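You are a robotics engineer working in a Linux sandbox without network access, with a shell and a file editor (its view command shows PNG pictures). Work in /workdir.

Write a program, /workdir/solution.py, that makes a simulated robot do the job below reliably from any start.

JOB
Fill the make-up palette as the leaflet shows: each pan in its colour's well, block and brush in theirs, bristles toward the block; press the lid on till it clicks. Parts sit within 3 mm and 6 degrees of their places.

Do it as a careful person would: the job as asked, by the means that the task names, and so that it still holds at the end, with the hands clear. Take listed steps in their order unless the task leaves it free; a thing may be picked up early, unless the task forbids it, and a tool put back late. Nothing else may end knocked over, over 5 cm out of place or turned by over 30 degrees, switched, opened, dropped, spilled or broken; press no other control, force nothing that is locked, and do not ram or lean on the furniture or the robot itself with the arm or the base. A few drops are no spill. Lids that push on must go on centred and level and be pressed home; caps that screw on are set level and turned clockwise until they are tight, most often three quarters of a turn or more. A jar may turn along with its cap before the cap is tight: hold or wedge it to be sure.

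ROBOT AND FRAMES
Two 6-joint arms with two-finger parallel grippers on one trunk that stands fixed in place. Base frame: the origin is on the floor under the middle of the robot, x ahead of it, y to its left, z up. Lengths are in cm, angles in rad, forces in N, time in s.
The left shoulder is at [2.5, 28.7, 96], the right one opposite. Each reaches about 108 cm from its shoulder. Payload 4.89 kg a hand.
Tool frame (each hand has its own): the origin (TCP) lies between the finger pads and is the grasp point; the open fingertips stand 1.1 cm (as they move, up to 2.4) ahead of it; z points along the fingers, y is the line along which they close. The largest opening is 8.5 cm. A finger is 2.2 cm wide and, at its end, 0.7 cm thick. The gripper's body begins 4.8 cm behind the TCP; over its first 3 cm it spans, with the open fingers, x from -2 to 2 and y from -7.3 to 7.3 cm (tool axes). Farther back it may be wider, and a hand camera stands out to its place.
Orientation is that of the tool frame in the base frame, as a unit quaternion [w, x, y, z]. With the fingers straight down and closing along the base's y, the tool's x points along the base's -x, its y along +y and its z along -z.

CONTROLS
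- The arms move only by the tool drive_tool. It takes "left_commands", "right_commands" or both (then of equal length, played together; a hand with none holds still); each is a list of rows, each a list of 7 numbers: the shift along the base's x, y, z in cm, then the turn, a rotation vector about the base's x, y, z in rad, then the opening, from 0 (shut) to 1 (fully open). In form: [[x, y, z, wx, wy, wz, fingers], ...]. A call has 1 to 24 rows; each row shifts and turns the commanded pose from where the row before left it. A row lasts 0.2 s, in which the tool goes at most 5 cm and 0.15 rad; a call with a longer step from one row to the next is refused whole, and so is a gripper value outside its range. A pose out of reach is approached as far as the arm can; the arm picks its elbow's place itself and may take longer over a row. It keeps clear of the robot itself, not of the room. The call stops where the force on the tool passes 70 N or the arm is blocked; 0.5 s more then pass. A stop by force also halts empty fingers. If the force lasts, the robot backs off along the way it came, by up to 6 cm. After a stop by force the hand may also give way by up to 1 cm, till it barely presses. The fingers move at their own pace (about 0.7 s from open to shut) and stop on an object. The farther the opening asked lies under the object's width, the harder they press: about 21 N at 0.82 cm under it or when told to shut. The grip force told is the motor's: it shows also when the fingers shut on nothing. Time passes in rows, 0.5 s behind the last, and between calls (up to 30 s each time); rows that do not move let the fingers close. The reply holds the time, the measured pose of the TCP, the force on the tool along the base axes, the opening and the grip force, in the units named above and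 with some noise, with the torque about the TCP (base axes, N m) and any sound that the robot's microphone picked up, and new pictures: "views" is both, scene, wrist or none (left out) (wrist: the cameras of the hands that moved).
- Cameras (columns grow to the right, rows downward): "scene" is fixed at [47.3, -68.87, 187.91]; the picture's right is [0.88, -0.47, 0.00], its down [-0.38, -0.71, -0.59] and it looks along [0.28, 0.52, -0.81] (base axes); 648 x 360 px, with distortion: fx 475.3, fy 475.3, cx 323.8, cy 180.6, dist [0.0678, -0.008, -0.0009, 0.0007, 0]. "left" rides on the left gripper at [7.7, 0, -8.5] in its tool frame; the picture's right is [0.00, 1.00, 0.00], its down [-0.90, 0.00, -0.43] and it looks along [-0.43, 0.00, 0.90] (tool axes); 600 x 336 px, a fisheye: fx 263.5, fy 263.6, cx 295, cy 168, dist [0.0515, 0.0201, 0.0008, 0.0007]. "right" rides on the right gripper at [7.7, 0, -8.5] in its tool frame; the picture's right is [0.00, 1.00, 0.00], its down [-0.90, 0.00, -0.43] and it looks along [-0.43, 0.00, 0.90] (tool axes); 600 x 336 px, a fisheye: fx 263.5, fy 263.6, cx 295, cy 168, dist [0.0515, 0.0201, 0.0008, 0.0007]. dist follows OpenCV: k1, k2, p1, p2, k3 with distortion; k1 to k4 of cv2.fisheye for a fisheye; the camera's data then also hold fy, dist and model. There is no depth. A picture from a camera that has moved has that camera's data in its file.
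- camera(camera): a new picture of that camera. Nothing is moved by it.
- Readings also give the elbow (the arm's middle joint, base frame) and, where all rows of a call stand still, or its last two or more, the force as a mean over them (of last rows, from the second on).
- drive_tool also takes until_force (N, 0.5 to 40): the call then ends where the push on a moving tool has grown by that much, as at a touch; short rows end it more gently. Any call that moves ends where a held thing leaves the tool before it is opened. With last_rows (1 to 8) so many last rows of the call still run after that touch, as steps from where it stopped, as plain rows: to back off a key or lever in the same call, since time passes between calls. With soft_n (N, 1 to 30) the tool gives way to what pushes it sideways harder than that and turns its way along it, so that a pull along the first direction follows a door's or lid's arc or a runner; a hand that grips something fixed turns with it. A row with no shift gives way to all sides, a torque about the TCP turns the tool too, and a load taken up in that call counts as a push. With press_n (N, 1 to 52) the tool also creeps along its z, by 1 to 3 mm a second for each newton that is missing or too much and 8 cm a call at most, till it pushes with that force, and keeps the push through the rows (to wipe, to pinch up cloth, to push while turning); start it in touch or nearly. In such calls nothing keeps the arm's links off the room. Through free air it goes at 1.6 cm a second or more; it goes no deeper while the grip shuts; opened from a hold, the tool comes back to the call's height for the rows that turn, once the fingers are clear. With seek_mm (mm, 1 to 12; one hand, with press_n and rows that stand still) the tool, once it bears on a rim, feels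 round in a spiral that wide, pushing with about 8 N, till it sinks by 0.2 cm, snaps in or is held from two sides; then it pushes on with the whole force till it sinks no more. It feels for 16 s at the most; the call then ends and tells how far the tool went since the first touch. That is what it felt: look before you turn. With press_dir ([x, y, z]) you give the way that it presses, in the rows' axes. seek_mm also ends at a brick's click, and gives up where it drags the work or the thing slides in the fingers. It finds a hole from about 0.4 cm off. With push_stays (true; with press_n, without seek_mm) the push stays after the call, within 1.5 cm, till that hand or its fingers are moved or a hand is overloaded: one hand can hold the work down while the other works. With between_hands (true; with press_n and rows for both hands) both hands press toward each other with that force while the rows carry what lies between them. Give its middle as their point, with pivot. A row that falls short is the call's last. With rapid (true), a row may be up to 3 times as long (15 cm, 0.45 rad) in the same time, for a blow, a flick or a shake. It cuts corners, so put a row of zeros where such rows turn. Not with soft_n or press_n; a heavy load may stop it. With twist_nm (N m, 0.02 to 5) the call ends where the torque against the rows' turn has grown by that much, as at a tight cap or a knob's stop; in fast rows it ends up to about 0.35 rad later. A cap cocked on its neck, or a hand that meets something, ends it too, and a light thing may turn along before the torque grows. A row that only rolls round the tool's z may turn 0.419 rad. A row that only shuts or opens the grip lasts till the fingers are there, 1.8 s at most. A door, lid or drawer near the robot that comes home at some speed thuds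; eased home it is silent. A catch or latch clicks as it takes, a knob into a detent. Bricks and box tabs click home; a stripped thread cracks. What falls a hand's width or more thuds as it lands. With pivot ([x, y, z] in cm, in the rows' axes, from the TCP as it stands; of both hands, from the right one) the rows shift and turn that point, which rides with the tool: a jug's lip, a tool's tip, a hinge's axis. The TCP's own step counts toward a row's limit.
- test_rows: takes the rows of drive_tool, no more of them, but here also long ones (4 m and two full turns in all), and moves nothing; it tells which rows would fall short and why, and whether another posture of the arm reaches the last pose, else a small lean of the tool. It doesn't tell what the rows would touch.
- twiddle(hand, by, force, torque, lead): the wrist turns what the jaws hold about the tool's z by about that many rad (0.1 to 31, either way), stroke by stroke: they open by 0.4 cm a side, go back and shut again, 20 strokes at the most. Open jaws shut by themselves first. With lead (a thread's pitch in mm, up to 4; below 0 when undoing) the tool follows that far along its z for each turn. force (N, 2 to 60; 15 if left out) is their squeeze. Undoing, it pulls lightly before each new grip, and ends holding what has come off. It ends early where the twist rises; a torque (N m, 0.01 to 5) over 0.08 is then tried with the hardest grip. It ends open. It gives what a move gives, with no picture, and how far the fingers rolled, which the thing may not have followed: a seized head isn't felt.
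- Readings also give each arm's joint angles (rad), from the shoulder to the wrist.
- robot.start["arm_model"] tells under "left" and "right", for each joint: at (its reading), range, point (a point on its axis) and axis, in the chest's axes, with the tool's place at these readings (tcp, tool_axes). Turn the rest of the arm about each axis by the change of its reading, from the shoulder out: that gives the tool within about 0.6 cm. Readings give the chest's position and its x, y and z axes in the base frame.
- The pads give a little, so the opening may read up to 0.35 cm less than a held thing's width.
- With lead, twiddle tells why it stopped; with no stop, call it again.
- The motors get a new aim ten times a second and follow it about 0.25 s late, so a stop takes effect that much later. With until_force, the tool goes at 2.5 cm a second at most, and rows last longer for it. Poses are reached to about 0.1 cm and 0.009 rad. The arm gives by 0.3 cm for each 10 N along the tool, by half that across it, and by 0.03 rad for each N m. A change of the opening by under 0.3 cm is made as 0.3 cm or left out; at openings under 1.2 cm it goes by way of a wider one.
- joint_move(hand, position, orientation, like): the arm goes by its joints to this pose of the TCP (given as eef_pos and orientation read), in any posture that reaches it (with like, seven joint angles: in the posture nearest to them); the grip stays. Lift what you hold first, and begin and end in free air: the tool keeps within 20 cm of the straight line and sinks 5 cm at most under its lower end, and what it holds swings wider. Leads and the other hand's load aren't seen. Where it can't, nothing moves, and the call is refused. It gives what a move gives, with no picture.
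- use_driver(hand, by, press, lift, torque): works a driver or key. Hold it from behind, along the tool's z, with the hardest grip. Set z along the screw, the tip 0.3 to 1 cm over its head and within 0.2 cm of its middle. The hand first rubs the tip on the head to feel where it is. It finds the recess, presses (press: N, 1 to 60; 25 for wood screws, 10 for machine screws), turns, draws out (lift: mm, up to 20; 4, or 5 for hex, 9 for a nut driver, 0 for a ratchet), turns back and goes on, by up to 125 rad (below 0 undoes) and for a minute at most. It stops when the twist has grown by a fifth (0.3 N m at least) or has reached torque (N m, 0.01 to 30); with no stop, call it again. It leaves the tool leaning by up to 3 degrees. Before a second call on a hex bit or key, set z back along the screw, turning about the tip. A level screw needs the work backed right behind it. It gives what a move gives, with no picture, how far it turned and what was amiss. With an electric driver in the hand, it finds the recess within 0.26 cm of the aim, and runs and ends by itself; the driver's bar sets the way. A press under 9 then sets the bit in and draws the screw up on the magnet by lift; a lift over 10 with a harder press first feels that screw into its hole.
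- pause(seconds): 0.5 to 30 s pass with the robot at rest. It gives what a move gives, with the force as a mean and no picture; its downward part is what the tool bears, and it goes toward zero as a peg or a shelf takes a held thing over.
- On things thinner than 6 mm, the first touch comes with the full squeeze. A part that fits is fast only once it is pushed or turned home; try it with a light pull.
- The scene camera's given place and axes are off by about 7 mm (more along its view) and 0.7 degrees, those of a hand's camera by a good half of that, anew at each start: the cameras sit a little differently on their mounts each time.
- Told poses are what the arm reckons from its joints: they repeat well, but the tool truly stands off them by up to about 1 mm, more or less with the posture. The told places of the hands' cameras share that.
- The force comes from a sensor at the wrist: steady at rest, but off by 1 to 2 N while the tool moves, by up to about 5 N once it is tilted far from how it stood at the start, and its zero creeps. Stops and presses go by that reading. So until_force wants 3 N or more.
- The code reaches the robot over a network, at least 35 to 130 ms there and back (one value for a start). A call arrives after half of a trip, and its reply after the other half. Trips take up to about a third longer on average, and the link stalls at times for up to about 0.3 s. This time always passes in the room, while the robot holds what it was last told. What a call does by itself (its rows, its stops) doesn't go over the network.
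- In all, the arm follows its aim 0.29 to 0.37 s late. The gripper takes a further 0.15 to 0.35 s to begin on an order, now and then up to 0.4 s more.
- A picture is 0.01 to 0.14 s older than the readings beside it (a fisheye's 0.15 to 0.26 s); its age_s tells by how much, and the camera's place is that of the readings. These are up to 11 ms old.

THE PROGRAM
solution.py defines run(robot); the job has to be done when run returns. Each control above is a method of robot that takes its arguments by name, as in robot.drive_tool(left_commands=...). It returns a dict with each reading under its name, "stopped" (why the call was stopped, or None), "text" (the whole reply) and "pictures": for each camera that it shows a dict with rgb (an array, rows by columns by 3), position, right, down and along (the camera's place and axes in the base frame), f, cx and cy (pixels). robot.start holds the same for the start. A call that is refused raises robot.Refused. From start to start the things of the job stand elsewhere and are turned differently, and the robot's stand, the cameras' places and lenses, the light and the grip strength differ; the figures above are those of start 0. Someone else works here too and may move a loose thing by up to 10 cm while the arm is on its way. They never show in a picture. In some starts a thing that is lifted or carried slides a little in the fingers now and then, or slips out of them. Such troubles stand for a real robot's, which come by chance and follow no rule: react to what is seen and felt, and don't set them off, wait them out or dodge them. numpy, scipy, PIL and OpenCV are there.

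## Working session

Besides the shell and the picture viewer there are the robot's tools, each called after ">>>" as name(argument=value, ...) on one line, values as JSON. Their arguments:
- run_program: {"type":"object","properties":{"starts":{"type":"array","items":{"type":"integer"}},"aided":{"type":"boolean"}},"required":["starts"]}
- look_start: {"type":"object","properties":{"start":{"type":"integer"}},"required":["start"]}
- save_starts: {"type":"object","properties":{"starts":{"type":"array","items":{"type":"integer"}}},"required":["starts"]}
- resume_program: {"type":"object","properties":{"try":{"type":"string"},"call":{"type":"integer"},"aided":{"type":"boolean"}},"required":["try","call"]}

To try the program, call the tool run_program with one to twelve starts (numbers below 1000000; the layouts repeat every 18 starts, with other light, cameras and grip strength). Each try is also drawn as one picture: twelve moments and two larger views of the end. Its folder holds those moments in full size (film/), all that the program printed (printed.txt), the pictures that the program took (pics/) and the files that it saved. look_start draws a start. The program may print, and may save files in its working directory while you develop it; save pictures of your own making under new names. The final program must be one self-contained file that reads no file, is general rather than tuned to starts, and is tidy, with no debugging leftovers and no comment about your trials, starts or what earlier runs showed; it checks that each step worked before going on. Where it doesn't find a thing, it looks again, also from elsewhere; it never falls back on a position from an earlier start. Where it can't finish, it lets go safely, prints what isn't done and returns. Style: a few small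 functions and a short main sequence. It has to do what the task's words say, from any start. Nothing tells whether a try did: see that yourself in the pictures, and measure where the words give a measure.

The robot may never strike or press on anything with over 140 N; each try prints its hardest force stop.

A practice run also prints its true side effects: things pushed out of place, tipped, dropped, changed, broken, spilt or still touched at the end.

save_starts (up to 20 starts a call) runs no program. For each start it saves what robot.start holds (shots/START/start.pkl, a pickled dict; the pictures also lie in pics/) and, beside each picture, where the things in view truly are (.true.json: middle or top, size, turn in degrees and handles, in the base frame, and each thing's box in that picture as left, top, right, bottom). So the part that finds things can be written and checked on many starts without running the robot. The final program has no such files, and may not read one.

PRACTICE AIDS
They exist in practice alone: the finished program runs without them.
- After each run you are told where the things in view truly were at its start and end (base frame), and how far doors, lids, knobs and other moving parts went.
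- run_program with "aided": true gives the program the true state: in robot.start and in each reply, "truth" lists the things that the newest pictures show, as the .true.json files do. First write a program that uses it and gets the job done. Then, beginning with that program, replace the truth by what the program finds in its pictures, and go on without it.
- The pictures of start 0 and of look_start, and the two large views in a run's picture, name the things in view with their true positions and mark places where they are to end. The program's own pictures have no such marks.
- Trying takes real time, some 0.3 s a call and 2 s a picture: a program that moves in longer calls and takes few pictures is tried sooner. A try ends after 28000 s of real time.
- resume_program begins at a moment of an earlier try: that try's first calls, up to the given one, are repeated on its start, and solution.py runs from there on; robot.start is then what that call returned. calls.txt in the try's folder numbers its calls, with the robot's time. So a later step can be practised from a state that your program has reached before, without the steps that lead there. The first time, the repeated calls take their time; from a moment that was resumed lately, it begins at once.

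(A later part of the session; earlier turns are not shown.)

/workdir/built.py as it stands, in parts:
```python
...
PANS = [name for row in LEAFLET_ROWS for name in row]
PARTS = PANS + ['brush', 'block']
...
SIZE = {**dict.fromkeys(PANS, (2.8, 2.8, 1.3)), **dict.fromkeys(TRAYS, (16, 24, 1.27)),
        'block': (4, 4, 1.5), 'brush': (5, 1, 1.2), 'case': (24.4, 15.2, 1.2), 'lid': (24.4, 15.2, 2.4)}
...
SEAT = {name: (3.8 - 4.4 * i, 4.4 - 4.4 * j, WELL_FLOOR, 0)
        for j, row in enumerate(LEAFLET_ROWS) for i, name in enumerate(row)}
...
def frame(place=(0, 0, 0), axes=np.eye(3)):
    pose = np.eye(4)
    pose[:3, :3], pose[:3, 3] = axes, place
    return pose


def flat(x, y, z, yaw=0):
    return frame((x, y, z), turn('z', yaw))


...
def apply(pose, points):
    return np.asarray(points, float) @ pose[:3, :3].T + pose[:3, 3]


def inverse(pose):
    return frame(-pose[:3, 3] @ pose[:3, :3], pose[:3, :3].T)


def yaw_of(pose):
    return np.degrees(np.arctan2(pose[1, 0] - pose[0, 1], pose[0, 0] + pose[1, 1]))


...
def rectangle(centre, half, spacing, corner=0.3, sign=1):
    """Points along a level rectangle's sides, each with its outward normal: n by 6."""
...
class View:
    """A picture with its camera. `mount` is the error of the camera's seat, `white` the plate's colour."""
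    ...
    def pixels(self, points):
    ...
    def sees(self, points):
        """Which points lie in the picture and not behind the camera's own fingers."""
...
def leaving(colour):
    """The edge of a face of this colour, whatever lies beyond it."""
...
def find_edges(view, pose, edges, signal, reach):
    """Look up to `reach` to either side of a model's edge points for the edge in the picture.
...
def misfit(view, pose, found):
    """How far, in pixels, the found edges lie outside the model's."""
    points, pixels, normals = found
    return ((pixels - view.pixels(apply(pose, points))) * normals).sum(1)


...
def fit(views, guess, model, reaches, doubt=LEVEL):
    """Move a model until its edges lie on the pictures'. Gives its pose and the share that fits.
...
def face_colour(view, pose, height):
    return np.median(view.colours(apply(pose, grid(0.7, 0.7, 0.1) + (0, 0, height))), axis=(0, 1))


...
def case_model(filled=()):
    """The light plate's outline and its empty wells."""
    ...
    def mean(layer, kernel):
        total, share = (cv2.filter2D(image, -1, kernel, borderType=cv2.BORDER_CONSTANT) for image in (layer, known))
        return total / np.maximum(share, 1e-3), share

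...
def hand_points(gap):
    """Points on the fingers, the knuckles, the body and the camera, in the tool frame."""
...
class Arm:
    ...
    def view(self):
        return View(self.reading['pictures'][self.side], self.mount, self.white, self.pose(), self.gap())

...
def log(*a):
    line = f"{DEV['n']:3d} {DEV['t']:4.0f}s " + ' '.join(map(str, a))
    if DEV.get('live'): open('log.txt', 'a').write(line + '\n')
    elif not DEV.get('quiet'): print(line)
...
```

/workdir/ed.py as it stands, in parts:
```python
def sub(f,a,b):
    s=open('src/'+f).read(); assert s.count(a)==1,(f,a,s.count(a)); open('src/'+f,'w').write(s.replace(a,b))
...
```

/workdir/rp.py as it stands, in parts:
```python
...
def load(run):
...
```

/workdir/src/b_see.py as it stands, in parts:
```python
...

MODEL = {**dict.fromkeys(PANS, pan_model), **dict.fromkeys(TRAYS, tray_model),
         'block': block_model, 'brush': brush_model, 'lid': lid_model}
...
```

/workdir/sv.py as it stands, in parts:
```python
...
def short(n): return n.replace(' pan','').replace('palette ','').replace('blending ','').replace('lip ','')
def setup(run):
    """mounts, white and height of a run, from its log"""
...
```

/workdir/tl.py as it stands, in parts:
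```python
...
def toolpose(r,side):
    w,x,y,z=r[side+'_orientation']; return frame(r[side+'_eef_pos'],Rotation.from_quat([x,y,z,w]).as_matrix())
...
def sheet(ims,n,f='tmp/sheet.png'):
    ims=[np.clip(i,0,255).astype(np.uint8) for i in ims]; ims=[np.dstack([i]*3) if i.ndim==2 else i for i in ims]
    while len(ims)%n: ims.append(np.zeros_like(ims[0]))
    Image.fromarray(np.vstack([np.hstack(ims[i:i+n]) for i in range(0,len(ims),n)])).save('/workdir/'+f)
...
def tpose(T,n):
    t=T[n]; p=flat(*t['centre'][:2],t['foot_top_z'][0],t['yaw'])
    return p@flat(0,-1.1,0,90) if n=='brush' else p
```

```bash
cd /workdir; ls; ls tries* | tail -30; cat lg.py sv.py t34.py tl.py rp.py 2>/dev/null | head -220
```

```text
built.py
cal0.py
data
ed.py
geo.py
lg.py
lib0.py
lib1.py
m1.py
m2.py
m3.py
mk.py
pics
rp.py
runs
shots
solution.py
src
src_013
src_014
start0
sv.py
t1.py
t10.py
t11.py
t12.py
t13.py
t14.py
t15.py
t16.py
t17.py
t18.py
t19.py
t2.py
t20.py
t21.py
t22.py
t23.py
t24.py
t25.py
t26.py
t27.py
t28.py
t29.py
t3.py
t30.py
t31.py
t32.py
t33.py
t34.py
t4.py
t5.py
t6.py
t7.py
t8.py
t9.py
tl.py
tmp
import sys,re,glob
def brief(f,pat=None):
    out=[];cur='';prev=''
    for l in open(f):
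        m=re.match(r'\s*(\d+)\s+(\d+)s (.*)',l.rstrip())
        if not m: cur+=' '+l.strip()[:150]; continue
        n,t,x=m.groups(); x=x.strip(); w=x.split()[0]
        nums=re.findall(r'-?\d+\.?\d*',x)
        if w=='MOVE': out.append(cur); cur=f'{n} {t}s '+x[5:]
        elif w=='in': cur+=f' i{nums[2]}'
        elif w=='press': cur+=f' press{nums[2]}'
        elif w=='down' and abs(float(nums[2]))>.1: cur+=f' down{nums[2]}'
        elif w=='gap' and nums[0] not in('2.81','1.0'): cur+=f' g{nums[0]}'
        elif w=='held' and (float(nums[0])<.7 or abs(float(nums[1]))>.25): cur+=f' h{nums[0]}/{nums[1]}'
        elif w=='follow' and (float(nums[0])<.78 or max(abs(float(nums[1])),abs(float(nums[2])))>.25): cur+=f' {x.split()[1]}:{nums[0]}/{nums[1]},{nums[2]}'
        elif w=='sits':
            many=x.count(',')>=2
            if '1' in x[x.index('['):x.index(']')] and (float(nums[1])>.22 or float(nums[2])>4 or float(nums[0])<.6) or not many and '[0]' in x: cur+=f' sits{"*"*many} {x.split()[1]} '+' '.join(nums[:3])+'[0]'*('[0]' in x)
        elif w in('TROUBLE','short','HEARD','Traceback','NOTE'): cur+=' !'+x.replace('TROUBLE ','').replace('the ','')[:(70 if w!='HEARD' else 14)].split(' right_')[0]
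        elif w=='keep' and 'leaflet' in x: cur+=' [survey]'
        elif w=='part' and x.endswith('-') and prev!='aim?': cur+=' -'+x.split()[1]
    out.append(cur); out.append(f'end {n} {t}s')
    return [o for o in out if not pat or re.search(pat,o)]
if __name__=='__main__':
    for f in sorted(glob.glob(f'runs/{sys.argv[1]}/log.txt')):
        print('==',f); print('\n'.join(brief(f,sys.argv[2] if len(sys.argv)>2 else None)))
from rp import *
def short(n): return n.replace(' pan','').replace('palette ','').replace('blending ','').replace('lip ','')
def setup(run):
    """mounts, white and height of a run, from its log"""
    L=open(f'runs/{run}/log.txt').read().splitlines(); C=load(run); M={}; W={}
    for l in L:
        if ' mount ' in l:
            n=int(l.split()[0]); side=l.split()[3]; x=[float(v) for v in re.findall(r'-?\d+\.\d*',l.split(side)[1])]
            M[side]=nudge(np.r_[x[:3],np.radians(x[3:6])]); case=flat(*x[6:10])
            W[side]=plate_colour([mk(full(C[k][2]),side,M[side]) for k in range(n-2,n+1) if C[k][2]['pictures']],case); h=x[8]
    return L,C,M,W,h
def survey_after(S,n):
    """the views and the truth of the first survey after call n"""
    L,C,M,W,h=S; end=next(int(l.split()[0]) for l in L if 'keep leaflet' in l and int(l.split()[0])>n)
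    start=max([n]+[int(l.split()[0]) for l in L if 'TROUBLE' in l and int(l.split()[0])<end])
    V=[];T={}
    for k in range(end+1):
        r=C[k][2]
        for t in r.get('truth') or []: T[short(t['name'])]=t
        if k>start and r['pictures'] and abs(r[list(r['pictures'])[0]+'_finger_gap']-8.5)<.2:
            side=list(r['pictures'])[0]; V.append(mk(full(r),side,M[side],W[side]))
    return V,T
def crops(V,c,r=24,k=3,n=4):
    vs=sorted([v for v in V if v.sees(np.array([c]))[0]],key=lambda v:np.linalg.norm(v.eye()-c))[:n]
    return [draw(v,[],v.pixels(np.array(c)),r,k) for v in vs]+[np.zeros((2*r*k,2*r*k,3))]*(n-len(vs))
if __name__=='__main__':
    ims=[]
    for s,n,name in ((19,170,'teal'),(31,160,'green'),(33,76,'red'),(22,174,'teal'),(34,171,'green'),(29,166,'green'),(19,335,'block'),(22,389,'block'),(27,228,'block'),(31,300,'block'),(19,271,'brush'),(29,305,'brush'),(35,153,'brush'),(26,202,'brush')):
        V,T=survey_after(setup(f'016_start{s}'),n); ims+=crops(V,T[name]['centre'],*((24,3) if name!='brush' else (36,2)))
    sheet(ims,8)
from sv import *
def at(S,n):
    L,C,M,W,h=S; r=full(C[n][2]); side=list(r['pictures'])[0]; T={}
    for k in range(n+1):
        for t in C[k][2].get('truth') or []: T[short(t['name'])]=t
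    return mk(r,side,M[side],W[side]),T
if __name__=='__main__':
    ims=[]
    for s,n,name in ((29,270,'brush'),(30,204,'brush'),(30,31,'black'),(30,106,'orange')):
        S=setup(f'016_start{s}'); v,T=at(S,n); p=tpose(T,name)
        ims.append(draw(v,[(modelpx(v,p,MODEL[name])[::2],(0,255,0))],v.pixels(np.array(T[name]['centre'])),70,2))
    for s,n in ((29,249),(30,190)):
        V,T=survey_after(setup(f'016_start{s}'),n-9); ims+=crops(V,T['brush']['centre'],35,4,2)
    sheet(ims,4)
import sys,pickle,glob,numpy as np,cv2
from PIL import Image
G={}
def build():
    return '\n\n'.join(open(f).read() for f in sorted(glob.glob('/workdir/src/[a-z]_*.py'))+['/workdir/src/dev.py'])
exec(compile(build(),'built.py','exec'),globals())
open('/workdir/built.py','w').write(build())
def toolpose(r,side):
    w,x,y,z=r[side+'_orientation']; return frame(r[side+'_eef_pos'],Rotation.from_quat([x,y,z,w]).as_matrix())
def mk(r,side=None,mount=np.eye(4),white=200):
    side=side or list(r['pictures'])[0]
    if side=='scene': return View(r['pictures'][side])
    return View(r['pictures'][side],mount,white,toolpose(r,side),r[side+'_finger_gap'])
def data(s): return pickle.load(open(f'/workdir/data/v{s}.pkl','rb'))
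def truth(V):
    T={}
    for r in V.values():
        for t in r['truth']: T[t['name'].replace(' pan','').replace('palette ','').replace('blending ','').replace('lip ','').replace(' refill','')]=t
    return T
def sheet(ims,n,f='tmp/sheet.png'):
    ims=[np.clip(i,0,255).astype(np.uint8) for i in ims]; ims=[np.dstack([i]*3) if i.ndim==2 else i for i in ims]
    while len(ims)%n: ims.append(np.zeros_like(ims[0]))
    Image.fromarray(np.vstack([np.hstack(ims[i:i+n]) for i in range(0,len(ims),n)])).save('/workdir/'+f)
np.set_printoptions(suppress=True,linewidth=200)

def mkc(r,c):
    side=list(r['pictures'])[0]; return mk(r,side,c[side],c['w'+side])
def tpose(T,n):
    t=T[n]; p=flat(*t['centre'][:2],t['foot_top_z'][0],t['yaw'])
    return p@flat(0,-1.1,0,90) if n=='brush' else p
from tl import *
import tl,os,re
def load(run):
    d=f'/workdir/runs/{run}'; f=open(d+'/calls.pkl','rb'); C=[]
    while True:
        try: C.append(pickle.load(f))
        except EOFError: break
    pics=sorted(glob.glob(d+'/pics/*.png'),key=lambda p:int(os.path.basename(p).split('_')[0]))
    pics=[p for p in pics if not os.path.basename(p).startswith('000')]; i=0
    for n,(name,kw,r) in enumerate(C):
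        for k,p in r['pictures'].items():
            if n==0: p['file']=f'{d}/pics/000_{k}.png'
            else:
                p['file']=pics[i]; i+=1; assert p['file'].endswith(k+'.png'),(n,k,p['file'])
    return C
def full(r):
    for p in r['pictures'].values():
        if p['rgb'] is None: p['rgb']=np.array(Image.open(p['file']).convert('RGB'))
    return r
class Done(BaseException): pass
class Replay:
    class Refused(Exception): pass
    def __init__(s,C,upto=10**9): s.C=C; s.i=0; s.start=full(C[0][2]); s.upto=min(upto,len(C)-1)
    def __getattr__(s,name):
        def call(**kw):
            s.i+=1
            if s.i>s.upto: raise Done()
            return full(s.C[s.i][2])
        return call
def source(run):
    """the run's own program as a module dict"""
    g={}; exec(compile(open(f'/workdir/runs/{run}/solution.py').read(),'sol','exec'),g); return g
def harvest(run,funcs,upto=10**9):
    """replay the run's own program; record the arguments and results of some functions"""
    import copy
    g=source(run); g['DEV']['quiet']=True; out=[]
    def wrapf(name,f):
        def w(*a,**k):
            rec=dict(f=name,n=g['DEV']['n'],truth=dict(g['DEV']['truth']),args=[pack(x) for x in a]); out.append(rec)
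            r=f(*a,**k); rec['res']=pack(r); rec['after']=[pack(x) for x in a if type(x).__name__=='Scene']; return r
        return w
    def pack(x):
        t=type(x).__name__
        if t=='View': return dict(view=1,lens={**x.lens,'rgb':None},mount=x.mount.copy(),white=x.white,tool=x.tool,gap=x.gap)
        if t=='Scene': return dict(scene=1,poses={k:v.copy() for k,v in x.poses.items()},seated=set(x.seated),height=x.height)
        if t=='Move': return dict(move=1,side=x.arm.side,grip=x.grip._asdict(),source=x.source,target=x.target,final=x.final,scene=pack(x.arm.scene))
        if t=='Arm': return x.side
        if isinstance(x,np.ndarray): return x.copy()
        if isinstance(x,list): return [pack(y) for y in x]
        return x
    for n in funcs: g[n]=wrapf(n,g[n])
    try: g['run'](Replay(load(run),upto))
    except Done: pass
    return out
def unview(d):
    return View({**d['lens'],'rgb':np.array(Image.open(d['lens']['file']).convert('RGB'))},d['mount'],d['white'],d['tool'],d['gap'])
def unscene(d):
    s=Scene(); s.poses=dict(d['poses']); s.seated=set(d['seated']); s.height=d['height']; return s
def draw(v,items,c,r=45,k=4,text=''):
    M=np.array([[-k,0,k*(r+c[0])],[0,-k,k*(r+c[1])]],float); im=cv2.warpAffine(v.rgb,M,(2*r*k,2*r*k),flags=cv2.INTER_CUBIC).clip(0,255).astype(np.uint8)
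    for px,col in items:
        for p in px: cv2.circle(im,tuple(np.round((M@[*p,1])*8).astype(int)),9,col,-1,cv2.LINE_AA,3)
    cv2.putText(im,text,(3,14),0,.5,(255,255,0),1)
    return im
def modelpx(v,pose,model): return np.vstack([v.pixels(apply(pose,e[:,:3])) for e,_ in model(v,pose)])
def foundpx(v,pose,model,reach=.1): return np.vstack([find_edges(v,pose,e,s,reach)[1] for e,s in model(v,pose)])
if __name__=='__main__':
    for run in sys.argv[1:]:
        pickle.dump(harvest(run,['in_hand','follow_case','sits','aim','take_stock','set_down','take']),open(f'data/h{run}.pkl','wb'))ls: cannot access 'tries*': No such file or directory
```

```bash
cd /workdir; python3 lg.py '016*' 'brush|lid' | cut -c1-260
```

```text
== runs/016_start19/log.txt
263 860s brush R20/84>-0c1.4 g1.01 !NOTE drop brush 13 15 !brush slipped out [survey] -teal -brush !brush is not to be seen [survey] -teal -brush !brush is not to be seen [survey] -teal -brush !brush is not to be seen [survey] -teal -brush
327 1114s block L25/6>-0c2.4 g3.44 !NOTE drop block 3 6 !block slipped out [survey] -teal -brush
344 1184s block L18/-1>-60c6.1 relay block:0.44/0.07,-0.31 !block is not where it was [survey] -teal -brush
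363 1258s block L18/-1>-60c6.2 relay block:0.50/-0.16,-0.29 !block is not where it was [survey] -teal -brush
== runs/016_start22/log.txt
295 1010s brush L0/-6>-148c3.2 relay g1.01 i0.
304 1035s brush R20/32>2c1.1 g1.01 !NOTE drop brush 6 9 !brush slipped out [survey] -teal
322 1085s brush L19/-32>-28c7.6[tw-35 ro15] relay -brush g0.0 !fingers did not get round brush [survey]
346 1172s brush L5/-37>-28c7.5[tw-35 ro0] relay -brush !brush is not where it was [survey] -teal
357 1235s brush L19/-31>-28c7.5[tw-35 ro15] relay -brush g0.0 !fingers did not get round brush [survey] -teal
== runs/016_start26/log.txt
194 560s brush R30/84>0c1.6 !NOTE drop brush 13 15 !brush slipped out [survey]
212 612s brush L19/-35>-30c7.7[tw-35 ro15] relay -brush !brush is not where it was [survey]
231 692s brush L19/-34>-30c7.8[tw-35 ro15] relay -brush g0.0 !fingers did not get round brush [survey]
247 763s brush L19/-37>-30c8.2[tw-35 ro15] relay -brush brush:0.24/-0.,-0.27 !brush is not where it was [survey]
358 1198s brush L19/-38>-30c8.2[tw-35 ro15] relay -brush brush:0.71/-0.03,-0.15 !brush is not where it was [survey]
369 1261s brush L19/-38>-30c8.2[tw-35 ro15] relay -brush brush:0.54/0.21,-0.14 !brush is not where it was [survey]
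388 1340s brush L19/-38>-30c8.2[tw-35 ro15] relay -brush brush:0.47/0.18,-0.27 g0.0 !fingers did not get round brush [survey]
404 1411s brush L14/-34>-30c9.4[tw-35 ro15] relay -brush brush:0.38/-0.,-0.23 !brush is not where it was !NOTE abort
== runs/016_start27/log.txt
184 516s brush R20/84>-3c1.4 g0.99 !NOTE drop brush 13 15 !brush slipped out [survey] -brush
202 565s brush L9/-4>-33c5.8 relay down0.21 g0.99 i0.06
212 618s brush L20/-33>-3c1.0 g0.99 case:0.76/-0.,-0. h0.59/-0.06 i0.08
== runs/016_start28/log.txt
172 457s brush L20/-10>-155c3.8 relay g0.99 h0.57/0.34 i0.11
182 480s brush R20/25>-5c1.1 g0.99 !NOTE drop brush 6 9 !brush slipped out [survey]
200 531s brush R20/20>-5c1.1 g0.99 i0.06
268 763s lid L0/-93>-95c0.9 g0.99 !NOTE drop lid 2 5 !lid slipped out [survey]
284 804s lid L0/-94>-95c0.9 g0.99 i0.26 i0.23 !HEARD snap press0.12
== runs/016_start29/log.txt
120 317s teal L-0/-6>1c0.4 g2.8 !NOTE drop teal 5 7 !teal slipped out [survey] -teal -brush
185 539s red L0/-30>0c0.3 g2.8 i0.48 i0.08 [survey] sits* pink 0.92 0.13 4.2 -green -brush !green is not to be seen [survey] -green -brush !green is not to be seen [survey] sits* blue 0.89 0.19 4.6 -green !green is not to be seen [survey] -green -brush !brush 
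269 879s brush R38/43>0c10.1[tw-35 ro15] relay -brush brush:0.16/-0.35,-0.01 !brush is not where it was [survey] -green
288 961s brush L30/-2>-30c11.9w relay -brush g7.2 i0.06
298 1016s brush L20/60>0c1.4 g0.99 !NOTE drop brush 11 13 !brush slipped out [survey] sits* pink 0.95 0.13 4.4 sits* blue 0.90 0.18 4.3 -green -brush !brush is not to be seen [survey] sits* blue 0.92 0.21 5.6 -green -brush
332 1136s block L15/-12>-90c0.9 -block block:0.75/0.19,0.03 g3.51 !NOTE drop block 10 13 !block slipped out [survey] -green -brush -block
349 1213s block L11/-1>-30c5.4 relay block:0.60/0.1,-0.39 !block is not where it was [survey] -green -brush
368 1293s block L12/-1>-30c5.5 relay block:0.60/0.11,-0.32 !block is not where it was [survey] sits* pink 0.95 0.14 4.1 sits* blue 0.86 0.17 4.4 -green -brush -block !no way to take block [survey] sits* blue 0.92 0.21 5.3 -green -brush
== runs/016_start30/log.txt
20 56s black L0/-77>-2c0.5 -beige g2.79 case:0.95/0.02,0.28 h0.69/-0. i0.45 i0.07 sits black 1.00 0.07 0.4[0] !black does not sit in its place [survey] -brush
202 609s brush R20/2>-62c9.5w relay -brush brush:0.09/0.13,0. !brush is not where it was [survey]
214 650s brush R20/2>-62c9.5w relay g7.2 i0.09
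223 695s brush R20/28>-2c1.1 g0.99 !NOTE drop brush 6 9 !brush slipped out [survey]
248 754s brush R30/120>-2c2.3 -brush g0.99 case:0.73/-0.02,-0.26 i0.03
322 1035s lid L0/-89>-91c0.8 g0.99 !NOTE drop lid 4 7 !lid slipped out [survey]
338 1078s lid R0/90>89c2.9 relay lid:0.91/-0.15,-0.28 g0.99 i0.13 sits* brush 0.82 0.46 1.9 !not in place: brush [survey] sits* brush 0.79 0.45 1.6 -brush
368 1183s brush L28/-1>-31c3.7 relay g0.99 h0.62/0.09 i0.08
378 1235s brush L20/-31>-1c1.0 g0.99 case:0.76/0.07,0.03 h0.66/-0.01 i0.83 i0.06 case:0.74/-0.03,0.03
392 1269s lid L0/-91>-91c0.8 g0.99 i0.25 i0.28 !HEARD snap press0.09
== runs/016_start31/log.txt
216 700s brush R20/84>-0c1.4 !NOTE drop brush 10 13 !brush slipped out [survey] -green
233 776s brush L20/-6>-0c3.5 -brush down-0.37 !fingers did not get round brush [survey] -green
255 860s brush L30/-6>-0c3.8 -brush
257 896s brush L35/-6>-0c5.1 -brush down-0.3 !fingers did not get round brush [survey] -green
270 933s brush L15/-6>-30c4.8 relay -brush down-0.38 !fingers did not get round brush [survey] -green
== runs/016_start32/log.txt
85 231s orange R0/-3>30c2.1 relay -brush g2.79 i0.05
230 668s brush R30/84>-1c1.6 down0.12 g0.99 !NOTE drop brush 14 16 !brush slipped out [survey] sits* brush 0.61 0.15 7.7 -brush
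248 720s brush L28/-4>-31c4.2 relay brush:0.16/0.16,0.05 !brush is not where it was [survey]
313 941s block L20/6>-1c1.6 g3.48 case:0.66/0.05,-0.02 !case is not where it was [survey] sits* brush 0.59 0.15 7.8 -brush
332 1010s brush L24/-4>-31c4.6 relay brush:0.16/0.36,0.04 !brush is not where it was [survey]
343 1072s block L20/5>-1c1.6 g3.48 case:0.67/0.02,0. !case is not where it was [survey] sits* brush 0.68 0.14 8.3 -brush
370 1154s brush L28/-5>-31c4.3 relay brush:0.14/0.6,0.01 !brush is not where it was [survey] sits* brush 0.58 0.20 9.8 -brush
389 1230s brush L24/-3>-31c4.5 relay brush:0.46/0.43,-0.06 g1.23 h0.76/0.28 i-0.3
399 1283s brush L20/-31>-1c1.0 -brush g1.2 h0.44/0.26 i0.86 i0.83 i0.85 h0.51/0.29 i0.87 i0.85 i0.88 h0.46/0.27 i0.87 i0.84 i0.85 !brush does not go in [survey]
440 1400s brush L20/-30>2c1.0 -brush g1.2 h0.53/-0.06 i0.88 i0.88 i0.86 h0.41/-0.05 i0.88 i0.87 i0.86 h0.56/-0.08 i0.87 i0.89 i0.88 !brush does not go in [survey]
490 1566s brush L20/-30>2c1.0 -brush g1.2 h0.51/-0.01 i0.84 i0.87 i0.84 h0.54/-0.02 i0.85 i0.85 i0.86 h0.48/-0.04 i0.83 i0.82 i0.83 !brush does not go in case:0.93/0.27,-0.04 [survey]
532 1718s brush L20/-29>3c1.0 -brush g1.2 h0.52/-0.15 i0.95 h0.51/-0.01 i0.8 i0.83 i0.8 h0.59/-0.06 i0.8 i0.81 i0.81 h0.52/-0.03 i0.8 i0.79 i0.8 !brush does not go in !NOTE abort
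== runs/016_start33/log.txt
276 937s brush R0/-113>33c3.4 relay i0.06
287 966s brush R20/33>3c1.1 !NOTE drop brush 7 10 !brush slipped out [survey] -red
304 1010s brush L35/-37>3c2.9 -brush h0.57/-0. i0.85 i0.06
== runs/016_start34/log.txt
226 726s brush R20/84>8c1.4 !NOTE drop brush 11 14 !brush slipped out [survey] sits* pink 0.95 0.09 4.1 -green -brush
243 801s brush L10/5>-22c3.8 relay brush:0.77/0.06,-0.02 down-0.6 !fingers did not get round brush [survey] -green -brush
265 880s brush L15/4>-22c3.6 relay brush:0.75/0.08,0.05 down-0.59 !fingers did not get round brush [survey] -green -brush
279 945s brush L31/5>-22c4.0 relay i-0.05
289 998s brush L20/-22>8c1.0 h0.57/-0.03 i0.1
== runs/016_start35/log.txt
131 319s green R40/23>4c2.3 -brush case:0.86/-0.05,-0.3 i0.51 i0.46 i0.03
146 363s brush R30/84>3c1.6 -brush !NOTE drop brush 8 11 !brush slipped out case:0.95/0.06,0.3 [survey]
163 409s brush R35/92>33c12.8w relay -brush !brush is not where it was [survey] -brush !brush is not to be seen [survey] -brush !brush is not to be seen [survey] -brush
210 620s block L25/-4>3c3.1 g3.51 !NOTE drop block 2 5 !block slipped out [survey] -brush
227 690s block L15/-75>-27c9.9 relay block:0.38/-0.24,0.11 !block is not where it was [survey] -brush
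246 769s block L35/-86>-27c7.2 relay block:0.21/0.23,-0.17 !block is not where it was [survey] -brush
277 911s block L12/1>-27c7.5 relay block:0.56/-0.02,-0.28 !block is not where it was [survey] -brush
288 973s block L12/1>-27c7.5 relay block:0.54/-0.09,-0.3 !block is not where it was [survey] -brush
318 1115s block L15/-76>-27c10.0 relay block:0.31/-0.22,0.14 !block is not where it was [survey] -brush !brush is not to be seen [survey]
347 1251s brush R10/6>33c2.9 relay brush:0.30/-0.15,-0.38 !brush is not where it was !NOTE abort
```

```bash
cd /workdir; cat t33.py; python3 t33.py '01[0-46]*' | grep -v 'NOTE' | cut -c1-220 | head -70; ls runs | wc -l; ls runs/016_start32
```

```text
from rp import *
def short(n): return n.replace(' pan','').replace('palette ','').replace('blending ','').replace('lip ','')
for d in sorted(glob.glob('runs/'+sys.argv[1])):
    run=os.path.basename(d); C=load(run); L=open(d+'/log.txt').read().splitlines(); out=[]
    for i,l in enumerate(L):
        m=re.match(r'\s*(\d+).*TROUBLE the (\w+) slipped|\s*(\d+).*TROUBLE.*held thing left',l)
        if not m: continue
        n=int(m[1] or m[3]); j=max(k for k in range(i) if ' MOVE ' in L[k]); name=L[j].split()[3]; real=not any('NOTE drop' in x for x in L[j:i])
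        T={}
        for _,_,q in C[n:n+12]:
            for t in q.get('truth') or []: T[short(t['name'])]=t
        c=T['case']; t=T.get(name); loc=apply(inverse(flat(*c['centre'][:2],74,c['yaw'])),t['centre']).round(1)
        nxt=[x for x in L[i+1:] if ' MOVE ' in x or 'TROUBLE' in x][:4]
        res='ok' if not any('TROUBLE' in x for x in nxt[:2]) else 'X:'+[x for x in nxt if 'TROUBLE' in x][0].split('TROUBLE')[1][-14:]
        out.append(f"{'REAL ' if real else ''}{n} {name}{loc} t{t['tilt']} {res}")
    print(run[-2:],'; '.join(out))
55
calls.pkl
calls.txt
film
film.png
log.txt
pics
printed.txt
solution.pyTraceback (most recent call last):
  File "/workdir/t33.py", line 4, in <module>
    run=os.path.basename(d); C=load(run); L=open(d+'/log.txt').read().splitlines(); out=[]
                               ~~~~^^^^^
  File "/workdir/rp.py", line 4, in load
    d=f'/workdir/runs/{run}'; f=open(d+'/calls.pkl','rb'); C=[]
                                ~~~~^^^^^^^^^^^^^^^^^^^^^
FileNotFoundError: [Errno 2] No such file or directory: '/workdir/runs/010_start16/calls.pkl'
```

```bash
cd /workdir; ls runs | tr '\n' ' '; python3 t33.py '01[346]*' | tr ';' '\n' | grep -E 'REAL|^[0-9]' | cut -c1-220 | head -70; df -h /workdir | tail -1
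```

```text
002_start0 003_start2 004_start7 005_start7 006_start7 007_start7 008_start0 008_start2 008_start4 008_start6 009_start1 009_start10 009_start11 009_start12 009_start13 009_start14 009_start15 009_start3 009_start5 009_start7 009_start8 009_start9 010_start16 010_start17 011_start0 011_start1 011_start3 011_start7 012_start0 012_start1 012_start3 012_start7 013_start0 013_start7 014_start18 014_start19 014_start20 014_start21 014_start22 014_start23 014_start24 014_start25 015_start7 016_start19 016_start22 016_start26 016_start27 016_start28 016_start29 016_start30 016_start31 016_start32 016_start33 016_start34 016_start35 t0 REAL 195 beige[-5.   4.9  1.7] t15 ok
18 REAL 212 lid[-0.1 -7.2  2.9] t8 X:t where it was
19 
20 REAL 167 brush[ 8.6 -0.5  1.8] t0 X:ound the brush
21 
22 
23 REAL 197 brush[18.8 -8.4  1. ] t0 ok
24 REAL 26 black[2.4 4.1 1.9] t0 ok
25 
19 121 purple[ 4.9 -5.9  1.9] t0 ok
22 130 purple[ 2.6 -5.1  1.9] t0 ok
26 REAL 28 black[3.8 4.4 1.4] t0 ok
27 192 brush[ 7.  -2.3  1.8] t180 ok
28 142 green[-10.2  -4.5   1.8] t17 ok
29 127 teal[-6.8 -2.7  1.9] t0 ok
30 172 green[ 3.1 -2.3  2.7] t0 ok
31 104 purple[ 13.9 -10.5   0.6] t0 ok
32 145 teal[-10.   -5.7   1.9] t0 ok
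33 76 red[-15.    1.8   0.6] t180 X:not to be seen
34 109 purple[  9.4 -10.7   0.6] t0 ok
35 153 brush[13.3 -0.3  0.6] t0 X:t where it was
/dev/vda        252G  3.3G   78G   5% /
```

```bash
cd /workdir; cat > t35.py <<'E'
from t34 import *
import pickle
# all pictures of the case with many seated parts
rows=[]
for d in sorted(glob.glob('runs/01[46]*')):
    run=os.path.basename(d)
    try: S=setup(run)
    except Exception as e: print(run,e); continue
    L,C,M,W,h=S
    if len(M)<2: continue
    ns=sorted({int(l.split()[0]) for l in L if ' follow case' in l}); T={}
    for k,(_,_,r) in enumerate(C):
        for t in r.get('truth') or []: T[short(t['name'])]=t
        if r['pictures'] and 'scene' not in r['pictures']:
            side=list(r['pictures'])[0]
            if k>20: rows.append(dict(run=run,n=k,side=side,lens={**r['pictures'][side],'rgb':None},mount=M[side],white=W[side],tool=toolpose(r,side),gap=r[side+'_finger_gap'],T=dict(T),h=h,case=k in ns,fresh=[short(t['name']) for t in r.get('truth') or []],log=[l[10:] for l in L if l.split()[0]==str(k)]))
pickle.dump(rows,open('data/views.pkl','wb')); print(len(rows),sum(r['case'] for r in rows))
E
python3 t35.py; grep -n 'fallen' runs/016_start33/log.txt | head; grep -n -B3 -A3 'lid' runs/016_start32/log.txt | grep keep | head -20
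```

```text
014_start19 cannot access local variable 'h' where it is not associated with a value
014_start22 cannot access local variable 'h' where it is not associated with a value
2983 1039
146:103  302s  fallen block 0.43 0.63 [89.84 26.15 77.21] yaw 6.4 lean 16 E[-12.65 -21.68   3.13] 8
242:142  498s  fallen block 0.43 0.55 [89.78 26.06 77.18] yaw 3.0 lean 4 E[-12.87 -21.74   3.12] 5
243:142  498s  fallen block 0.41 0.65 [91.58 25.67 75.43] yaw 0.5 lean 6 E[-11.07 -22.09   1.38] 3
277:161  575s  fallen block 0.43 0.63 [90.41 26.25 76.61] yaw 7.5 lean 12 E[-12.14 -21.6    2.54] 10
5- 20   56s keep leaflet 0.54 [103.35  17.95  74.07] yaw 0.0 lean 0 
6- 20   56s keep left tray 0.79 [88.5  36.4  74.07] yaw -90.1 lean 0 
7- 20   56s keep right tray 0.76 [ 88.53 -12.38  74.07] yaw -89.8 lean 0 E[0.03 0.12 0.1 ] 0
8: 20   56s keep lid 1.00 [72.69 12.52 74.07] yaw 86.1 lean 0 E[-0.11 -0.08  0.07] 0
158-154  395s keep leaflet 0.57 [103.45  18.59  74.07] yaw 0.0 lean 0 
159-154  395s keep left tray 0.79 [88.49 36.43 74.07] yaw -90.0 lean 0 E[-0.01 -0.07  0.1 ] -0
160-154  395s keep right tray 0.78 [ 88.52 -12.39  74.07] yaw -89.9 lean 0 E[0.02 0.11 0.1 ] 0
161:154  395s keep lid 0.95 [71.05 10.01 74.07] yaw 85.5 lean 0 E[-0.05 -0.09  0.07] 1
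209-191  514s keep leaflet 0.53 [103.17  18.59  74.07] yaw 1.0 lean 0 
210-191  514s keep left tray 0.79 [88.5  36.42 74.07] yaw -89.9 lean 0 E[ 0.   -0.08  0.1 ] 0
211-191  514s keep right tray 0.79 [ 88.51 -12.4   74.07] yaw -89.9 lean 0 E[0.01 0.1  0.1 ] 0
212:191  514s keep lid 0.95 [71.06  9.99 74.07] yaw 85.5 lean 0 E[-0.04 -0.11  0.07] 1
242-218  608s keep leaflet 0.63 [103.45  18.84  74.07] yaw 1.0 lean 0 
243-218  608s keep left tray 0.75 [88.49 36.39 74.07] yaw -90.0 lean 0 E[-0.01 -0.11  0.1 ] -0
244-218  608s keep right tray 0.80 [ 88.46 -12.37  74.07] yaw -90.0 lean 0 E[-0.04  0.13  0.1 ] 0
245:218  608s keep lid 0.95 [71.05 10.01 74.07] yaw 85.5 lean 0 E[-0.05 -0.09  0.07] 1
284-248  720s keep leaflet 0.55 [103.46  18.63  74.07] yaw 0.0 lean 0 
285-248  720s keep left tray 0.79 [88.48 36.42 74.07] yaw -90.0 lean 0 E[-0.02 -0.08  0.1 ] -0
286-248  720s keep right tray 0.79 [ 88.51 -12.42  74.07] yaw -90.0 lean 0 E[0.01 0.08 0.1 ] -0
287:248  720s keep lid 0.95 [71.03 10.01 74.07] yaw 85.5 lean 0 E[-0.07 -0.09  0.07] 1
```

```bash
cd /workdir; cat > t36.py <<'E'
from sv import *
# things that moved between sightings without being the thing handled
for d in sorted(glob.glob('runs/'+sys.argv[1])):
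    run=os.path.basename(d); C=load(run); L=open(d+'/log.txt').read().splitlines(); last={}; out=[]
    mv=[(int(l.split()[0]),l.split()[3]) for l in L if ' MOVE ' in l]
    for k,(_,_,r) in enumerate(C):
        for t in r.get('truth') or []:
            n=short(t['name']); c=np.array(t['centre'])
            if n in last and np.linalg.norm(c-last[n][1])>.25:
                k0=last[n][0]; handled=[m for j,m in mv if k0-12<=j<=k]
                if n not in handled and not (n in PARTS and abs(c[2]-75.5)<.35 and abs(last[n][1][2]-75.5)<.35): out.append(f'{n} {k0}-{k} d{(c-last[n][1]).round(1)} y{t["yaw"]-last[n][2]:.0f} {handled[-2:]}')
            last[n]=(k,c,t['yaw'])
    print(run[-2:],'; '.join(out))
E
python3 t36.py '01[46]*' | cut -c1-600
```

```text
18 brush 209-210 d[0.2 0.  0.3] y0 ['lid']
19 
20 brush 250-251 d[-0.2  0.1  0.9] y2 ['block', 'block']; brush 253-254 d[0.1 0.2 0.2] y-1 ['block', 'block']; brush 254-255 d[ 0.  -0.2  0.3] y0 ['block']; brush 256-257 d[ 1.  -0.1 -1.3] y0 ['block']; block 257-258 d[ 0.2  0.  -2. ] y-1 []; block 258-259 d[-0.1  0.  -0.6] y0 []; brush 258-259 d[-0.8  0.1  0.9] y-6 []; brush 261-262 d[ 0.4  0.1 -0.5] y0 []; brush 262-263 d[0.3 0.3 0. ] y5 []; block 264-265 d[ 0.1 -0.1  2.7] y0 []; brush 264-265 d[ 0.4 -0.4 -0.6] y-8 []; block 265-266 d[ 0.4  0.1 -2. ] y-1 []; block 266-267 d[-0.1  0.  -0.5] y0 []; brush 266-267 d[-0.5  0.1  0.7] y-5 []; brush
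21 case 57-58 d[-0.1  0.3  0. ] y1 ['beige']
22 case 10-11 d[ 3.6 -0.4  0. ] y-4 []; lid 10-11 d[8.3 0.6 0. ] y-3 []; case 14-15 d[ 1.4 -0.1  0. ] y0 []; lid 14-15 d[1.4 0.2 0. ] y0 []; case 18-19 d[2.3 0.1 0. ] y-2 []; lid 18-19 d[2.5 0.4 0. ] y-2 []
23 case 7-8 d[-2.1 -2.2  0. ] y-2 []; white 73-74 d[ 0.4  0.  -1.9] y0 []; white 74-75 d[ 0.   0.  -0.5] y0 []; white 77-78 d[-0.3  0.2  0. ] y0 []; white 80-81 d[ 0.  -0.1  2.4] y0 []; white 81-82 d[ 0.2  0.  -1.9] y-1 []; white 82-83 d[ 0.   0.  -0.5] y0 []; white 86-87 d[ 0.2 -0.2  0. ] y0 []; white 88-89 d[-10.5 -36.4   2.1] y-73 []; white 89-90 d[ 0.1  0.1 -2.9] y0 []
24 
25 beige 50-51 d[-0.1  0.2 -2.1] y0 []; beige 51-52 d[ 0.   0.  -0.8] y0 []; beige 57-58 d[-0.1 -0.3  2.9] y0 []; beige 58-59 d[ 0.2  0.3 -2. ] y0 []; beige 59-60 d[ 0.   0.  -0.4] y0 []; beige 65-66 d[-12.4  32.2   2.2] y-260 []; beige 66-67 d[ 0.  -0.1 -2.9] y0 []; white 101-102 d[ 0.5 -0.2 -2.1] y-2 []; white 102-103 d[ 0.   0.  -0.5] y0 []; white 108-109 d[ 0.  -0.2  2.6] y-1 []; white 109-110 d[ 0.   0.2 -2.1] y1 []; white 110-111 d[ 0.  -0.1 -0.5] y0 []; white 113-114 d[-0.2  0.2  0. ] y0 []; white 116-117 d[ -9.7 -44.9   1.7] y-48 []; white 117-118 d[ 0.   0.  -2.9] y0 []; white 142-143
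19 case 51-52 d[0.2 0.2 0. ] y1 ['beige']
22 case 79-80 d[0.2 0.2 0. ] y-1 ['white']
26 
27 
28 
29 green 180-181 d[ 0.3  0.  -0.2] y0 ['red']; green 190-191 d[-0.3  0.   0.3] y1 ['red']
30 block 237-238 d[-8.9 -1.8  0. ] y-5 []
31 
32 lid 58-59 d[-1.7 -2.5  0. ] y-1 ['white', 'white']; brush 412-413 d[ 0.1 -0.1 -1.7] y-50 []; brush 413-414 d[ 0.   0.  -0.6] y2 []; brush 419-420 d[ 0.3 -0.1  2.2] y37 []; brush 420-421 d[ 0.1 -0.1 -1.6] y-13 []; brush 421-422 d[ 0.   0.  -0.6] y2 []; brush 427-428 d[-21.3 -12.2   1.2] y-33 []; brush 428-429 d[ 0.1  0.  -3.2] y-1 []; brush 453-454 d[-0.2 -0.1  2.3] y40 []; brush 454-455 d[ 0.1 -0.1 -1.7] y-2 []; brush 455-456 d[ 0.   0.  -0.6] y-1 []; brush 461-462 d[0.  0.  2.4] y68 []; brush 462-463 d[ 0.2 -0.1 -1.7] y-66 []; brush 463-464 d[ 0.   0.  -0.7] y-1 []; brush 469-470 d[-22.2 -
33 
34 
35 lid 18-19 d[-3.   0.5  0. ] y0 []
```

```bash
cd /workdir; cat > t37.py <<'E'
from sv import *
for run,ns in (('016_start32',(58,59)),('016_start35',(18,19))):
    C=load(run)
    for n in ns:
        name,kw,r=C[n]; p=C[n-1][2]
        side='left' if 'left_commands' in kw else 'right'; rows=np.array(kw[side+'_commands']); pose=toolpose(p,side); low=[]
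        lid=[t for t in r['truth'] if 'lid' in t['name']]
        for row in rows:
            pose=frame(pose[:3,3]+row[:3],Rotation.from_rotvec(row[3:6]).as_matrix()@pose[:3,:3]); P=apply(pose,hand_points(r[side+'_finger_gap'])); low.append(P[P[:,2].argmin()].round(1))
        print(run,n,side,len(rows),r['stopped'],r[side+'_contact_force'],lid[0]['centre'] if lid else None); print(np.array(low)[::2].tolist())
E
python3 t37.py
```

```text
016_start32 58 right 11 None [0.6, -0.3, -0.3] [72.8, 12.6, 75.9]
[[65.9, -5.4, 79.1], [61.9, -12.2, 82.0], [58.0, -18.9, 84.9], [54.2, -25.8, 87.9], [50.5, -32.7, 90.8], [47.4, -43.6, 93.8]]
016_start32 59 left 16 None [0.1, 0.2, 0.8] [71.1, 10.1, 75.9]
[[48.8, 40.6, 92.6], [52.5, 32.8, 90.1], [56.1, 24.9, 87.7], [59.8, 17.0, 85.2], [63.4, 9.1, 82.8], [67.1, 1.1, 80.3], [68.9, -2.9, 77.9], [68.9, -2.9, 77.9]]
016_start35 18 right 4 None [0.5, 0.4, 1.8] [73.5, 11.6, 75.9]
[[87.1, 6.3, 81.1], [87.1, 6.3, 81.1]]
016_start35 19 right 15 None [-0.2, -0.2, -0.3] [70.5, 12.1, 75.9]
[[85.2, 12.0, 82.0], [79.7, 5.0, 83.8], [74.3, -2.0, 85.7], [68.8, -9.0, 87.6], [63.3, -16.0, 89.4], [57.8, -23.0, 91.3], [52.4, -30.0, 93.2], [49.1, -46.3, 95.1]]
```

```bash
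cd /workdir; cat > vw.py <<'E'
from rp import *
ROWS=pickle.load(open('/workdir/data/views.pkl','rb'))
def V(r): return View({**r['lens'],'rgb':np.array(Image.open(r['lens']['file']).convert('RGB'))},r['mount'],r['white'],r['tool'],r['gap'])
def tcase(r):
    t=r['T']['case']; return flat(*t['centre'][:2],r['h'],t['yaw'])
def tseated(r):
    c=tcase(r); out=set()
    for n in PARTS:
        t=r['T'].get(n)
        if t and np.linalg.norm(apply(c@flat(*SEAT[n]),(1.1*(n=='brush'),0,SIZE[n][2]/2))-t['centre'])<.4: out.add(n)
    return out
def row(run,n): return next(r for r in ROWS if r['run']==run and r['n']==n)
E
cat > t38.py <<'E'
from vw import *
def model2(filled):
    m=case_model(filled)
    def model(view,pose):
        out=m(view,pose)
        for n in PANS:
            if n in filled:
                s=flat(*SEAT[n]); e=rectangle(apply(s,(0,0,1.3)),(1.315,1.315),0.7,0.5)
                out.append((e,leaving(face_colour(view,pose@s,1.3))))
        return out
    return model
rng=np.random.default_rng(0); R=[]
for r in ROWS:
    if not r['case'] or 'case' not in r['fresh']: continue
    s=tseated(r)
    if len(s&set(PANS))<9 or rng.random()<.5: continue
    v=V(r); c=tcase(r); g=c@flat(*rng.normal(0,.15,2),0,rng.normal(0,.5)); o=[]
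    for m in (case_model(s),model2(s)):
        p,sh=fit([v],g,m,(.8,.4,.2,.1)); d=inverse(c)@p; o+=[sh,*apply(d,(8.6,0,0))[:2]-(8.6,0),yaw_of(d)]
        o.append(fit([v],c@flat(2.2,0,0),m,(.8,.4,.2,.1))[1]); o.append(fit([v],c@flat(4.4,0,0),m,(.8,.4,.2,.1))[1])
    R.append(o+[r['gap']])
R=np.array(R); print(len(R))
for sel in (R[:,-1]>8,R[:,-1]<8):
  for k in (0,6):
    x=R[sel,k:k+6]; print(len(x),'share',np.percentile(x[:,0],[0,2,10,50]).round(2),'err sd',x[:,1:4].std(0).round(3),'mean',x[:,1:4].mean(0).round(3),'moved',np.percentile(x[:,4],[50,98,100]).round(2),np.percentile(x[:,5],[50,98,100]).round(2))
E
time python3 t38.py
```

```text
350
244 share [0.79 0.85 0.91 0.95] err sd [0.073 0.088 0.335] mean [0.023 0.03  0.071] moved [0.63 0.75 0.78] [0.66 0.8  0.85]
244 share [0.76 0.78 0.8  0.88] err sd [0.073 0.086 0.33 ] mean [0.03  0.025 0.06 ] moved [0.45 0.53 0.56] [0.66 0.75 0.79]
106 share [0.66 0.7  0.78 0.92] err sd [0.079 0.099 0.351] mean [-0.01  0.03  0.01] moved [0.54 0.72 0.76] [0.63 0.78 0.9 ]
106 share [0.49 0.54 0.72 0.79] err sd [0.077 0.094 0.353] mean [-0.003  0.018 -0.002] moved [0.4  0.47 0.48] [0.56 0.74 0.78]
real	6m29.488s
user	6m22.499s
sys	0m0.283s
```

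```bash
cd /workdir; cat > t39.py <<'E'
from vw import *
ims=[]
c=[(float(l.split()[2]),r) for r in ROWS for l in r['log'] if l.strip().startswith('follow case') and r['gap']<8 for l in [l.strip()]]
c=[x for x in c if x[0]>.55]; c.sort(key=lambda x:x[0]); seen=set()
for sh,r in c:
    if r['run'] in seen: continue
    seen.add(r['run'])
    v=V(r); m=case_model(tseated(r)); p,s=fit([v],tcase(r),m,(.8,.4,.2,.1)); e,sig=m(v,p)[0]
    f=find_edges(v,p,e,sig,.1); good=np.abs(misfit(v,p,f))<1.2; P=apply(p,e[:,:3])
    im=v.rgb.clip(0,255).astype(np.uint8).copy()
    for q in v.pixels(P[v.sees(P)]): cv2.circle(im,tuple(q.round().astype(int)),2,(255,0,0),-1)
    for q in v.pixels(apply(p,f[0][good])): cv2.circle(im,tuple(q.round().astype(int)),2,(0,255,0),-1)
    im=im[::-1,::-1].copy(); cv2.putText(im,f"{r['run']} {r['n']} {s:.2f}",(3,14),0,.5,(255,255,0),1); ims.append(im)
    if len(ims)==4: break
sheet(ims,2)
E
python3 t39.py
```

```text
(no output)
```

View /workdir/tmp/sheet.png

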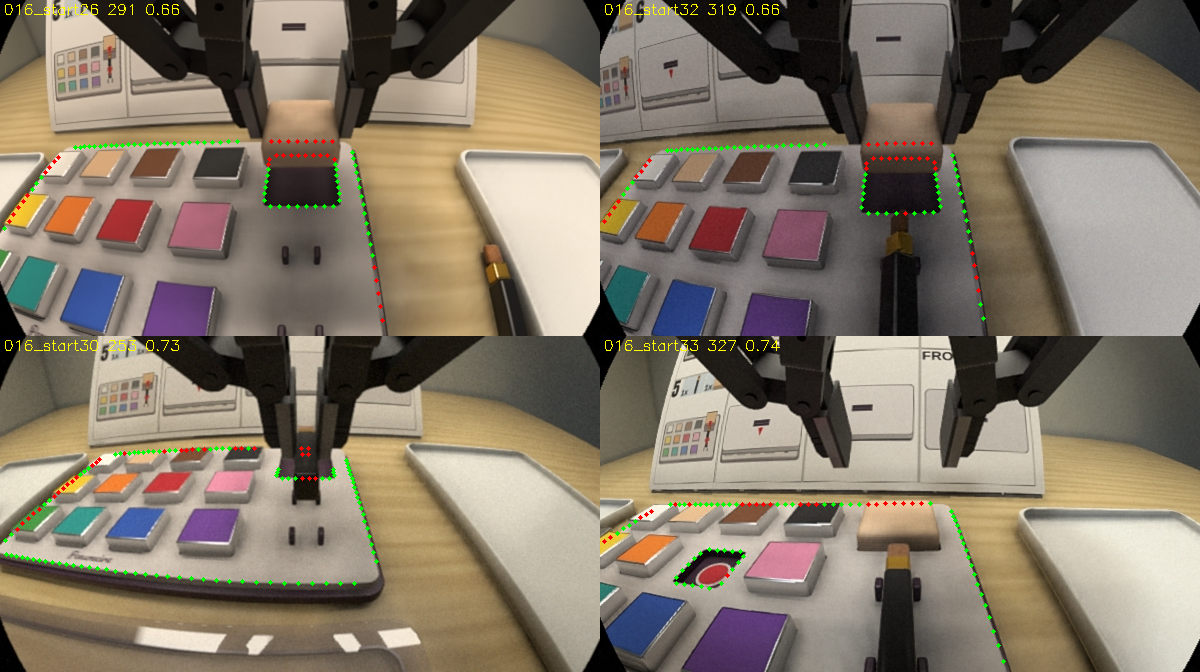

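```bash
cd /workdir; cp -r src src_016; cat ed.py; cat > e1.py <<'E'
from ed import *
sub('b_see.py','''MODEL = {**dict.fromkeys(PANS, pan_model)''','''def unhidden(model, boxes):
    """A model without the edges that lie behind these boxes, each given as pose and size."""
    def shown(view, points):
        free = np.ones(len(points), bool)
        for pose, size in boxes:
            start, eye = apply(inverse(pose), points), apply(inverse(pose), view.eye())
            shares = (np.array([[(-0.5, -0.5, 0)], [(0.5, 0.5, 1)]]) * size - start) / (eye - start + 1e-9)
            free &= np.maximum(shares.min(0).max(1), 0) >= shares.max(0).min(1)
        return free

    return lambda view, pose: [(rest, signal) for edges, signal in model(view, pose)
                               if len(rest := edges[shown(view, apply(pose, edges[:, :3]))])]


MODEL = {**dict.fromkeys(PANS, pan_model)''')
E
python3 e1.py; cat > t38.py <<'E'
from vw import *
rng=np.random.default_rng(0); R=[]; I=[]
for r in ROWS:
    if not r['case'] or 'case' not in r['fresh']: continue
    s=tseated(r); c=tcase(r)
    if rng.random()<(.8 if r['gap']>8 else .6): continue
    v=V(r); g=c@flat(*rng.normal(0,.15,2),0,rng.normal(0,.5)); o=[]
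    boxes=[(c@flat(*SEAT[n]),np.add(SIZE[n],(.1,.1,.05))) for n in s]
    held=[n for n in PARTS if n in r['T'] and np.linalg.norm(r['T'][n]['centre']-r['tool'][:3,3])<3.3 and n not in s and r['gap']<SIZE[n][1]+.2]
    for n in held: boxes.append((tpose(r['T'],n),np.add(SIZE[n],.2)))
    m=unhidden(case_model(s),boxes)
    p,sh=fit([v],g,m,(.8,.4,.2,.1)); d=inverse(c)@p; o+=[sh,*apply(d,(8.6,0,0))[:2]-(8.6,0),yaw_of(d)]
    for dx in (2.2,-4.4): 
        m=unhidden(case_model(s),[(c@flat(dx,0,0)@inverse(c)@b,z) for b,z in boxes]); o.append(fit([v],c@flat(dx,0,0),m,(.8,.4,.2,.1))[1])
    R.append(o+[r['gap']]); I.append((round(sh,2),r['run'],r['n'],held,len(s)))
R=np.array(R); print(len(R)); print(sorted(I)[:10])
for sel in (R[:,-1]>8,R[:,-1]<8):
    x=R[sel]; print(len(x),'share',np.percentile(x[:,0],[0,2,10,50]).round(2),'err sd',x[:,1:4].std(0).round(3),'mean',x[:,1:4].mean(0).round(3),'moved',np.percentile(x[:,4],[50,90,98,100]).round(2),np.percentile(x[:,5],[50,90,98,100]).round(2))
E
time python3 t38.py
```

```text
def sub(f,a,b):
    s=open('src/'+f).read(); assert s.count(a)==1,(f,a,s.count(a)); open('src/'+f,'w').write(s.replace(a,b))
def between(f,a,b,new):
    s=open('src/'+f).read(); i=s.index(a); j=s.index(b,i) if b else len(s); open('src/'+f,'w').write(s[:i]+new+s[j:])
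307
[(np.float64(0.83), '014_start18', 253, [], 14), (np.float64(0.84), '014_start18', 214, [], 14), (np.float64(0.85), '014_start18', 272, [], 14), (np.float64(0.86), '016_start31', 200, [], 11), (np.float64(0.86), '016_start31', 262, [], 11), (np.float64(0.87), '016_start28', 143, [], 11), (np.float64(0.87), '016_start31', 312, [], 11), (np.float64(0.89), '016_start29', 354, [], 11), (np.float64(0.89), '016_start29', 383, [], 11), (np.float64(0.9), '016_start32', 273, ['block'], 12)]
103 share [0.83 0.85 0.91 0.96] err sd [0.074 0.089 0.353] mean [0.02  0.018 0.044] moved [0.64 0.7  0.74 0.77] [0.64 0.73 0.77 0.78]
204 share [0.9  0.92 0.98 1.  ] err sd [0.085 0.103 0.327] mean [-0.005  0.005 -0.001] moved [0.45 0.6  0.75 0.79] [0.61 0.72 0.85 0.97]
real	1m7.287s
user	1m5.840s
sys	0m0.248s
```

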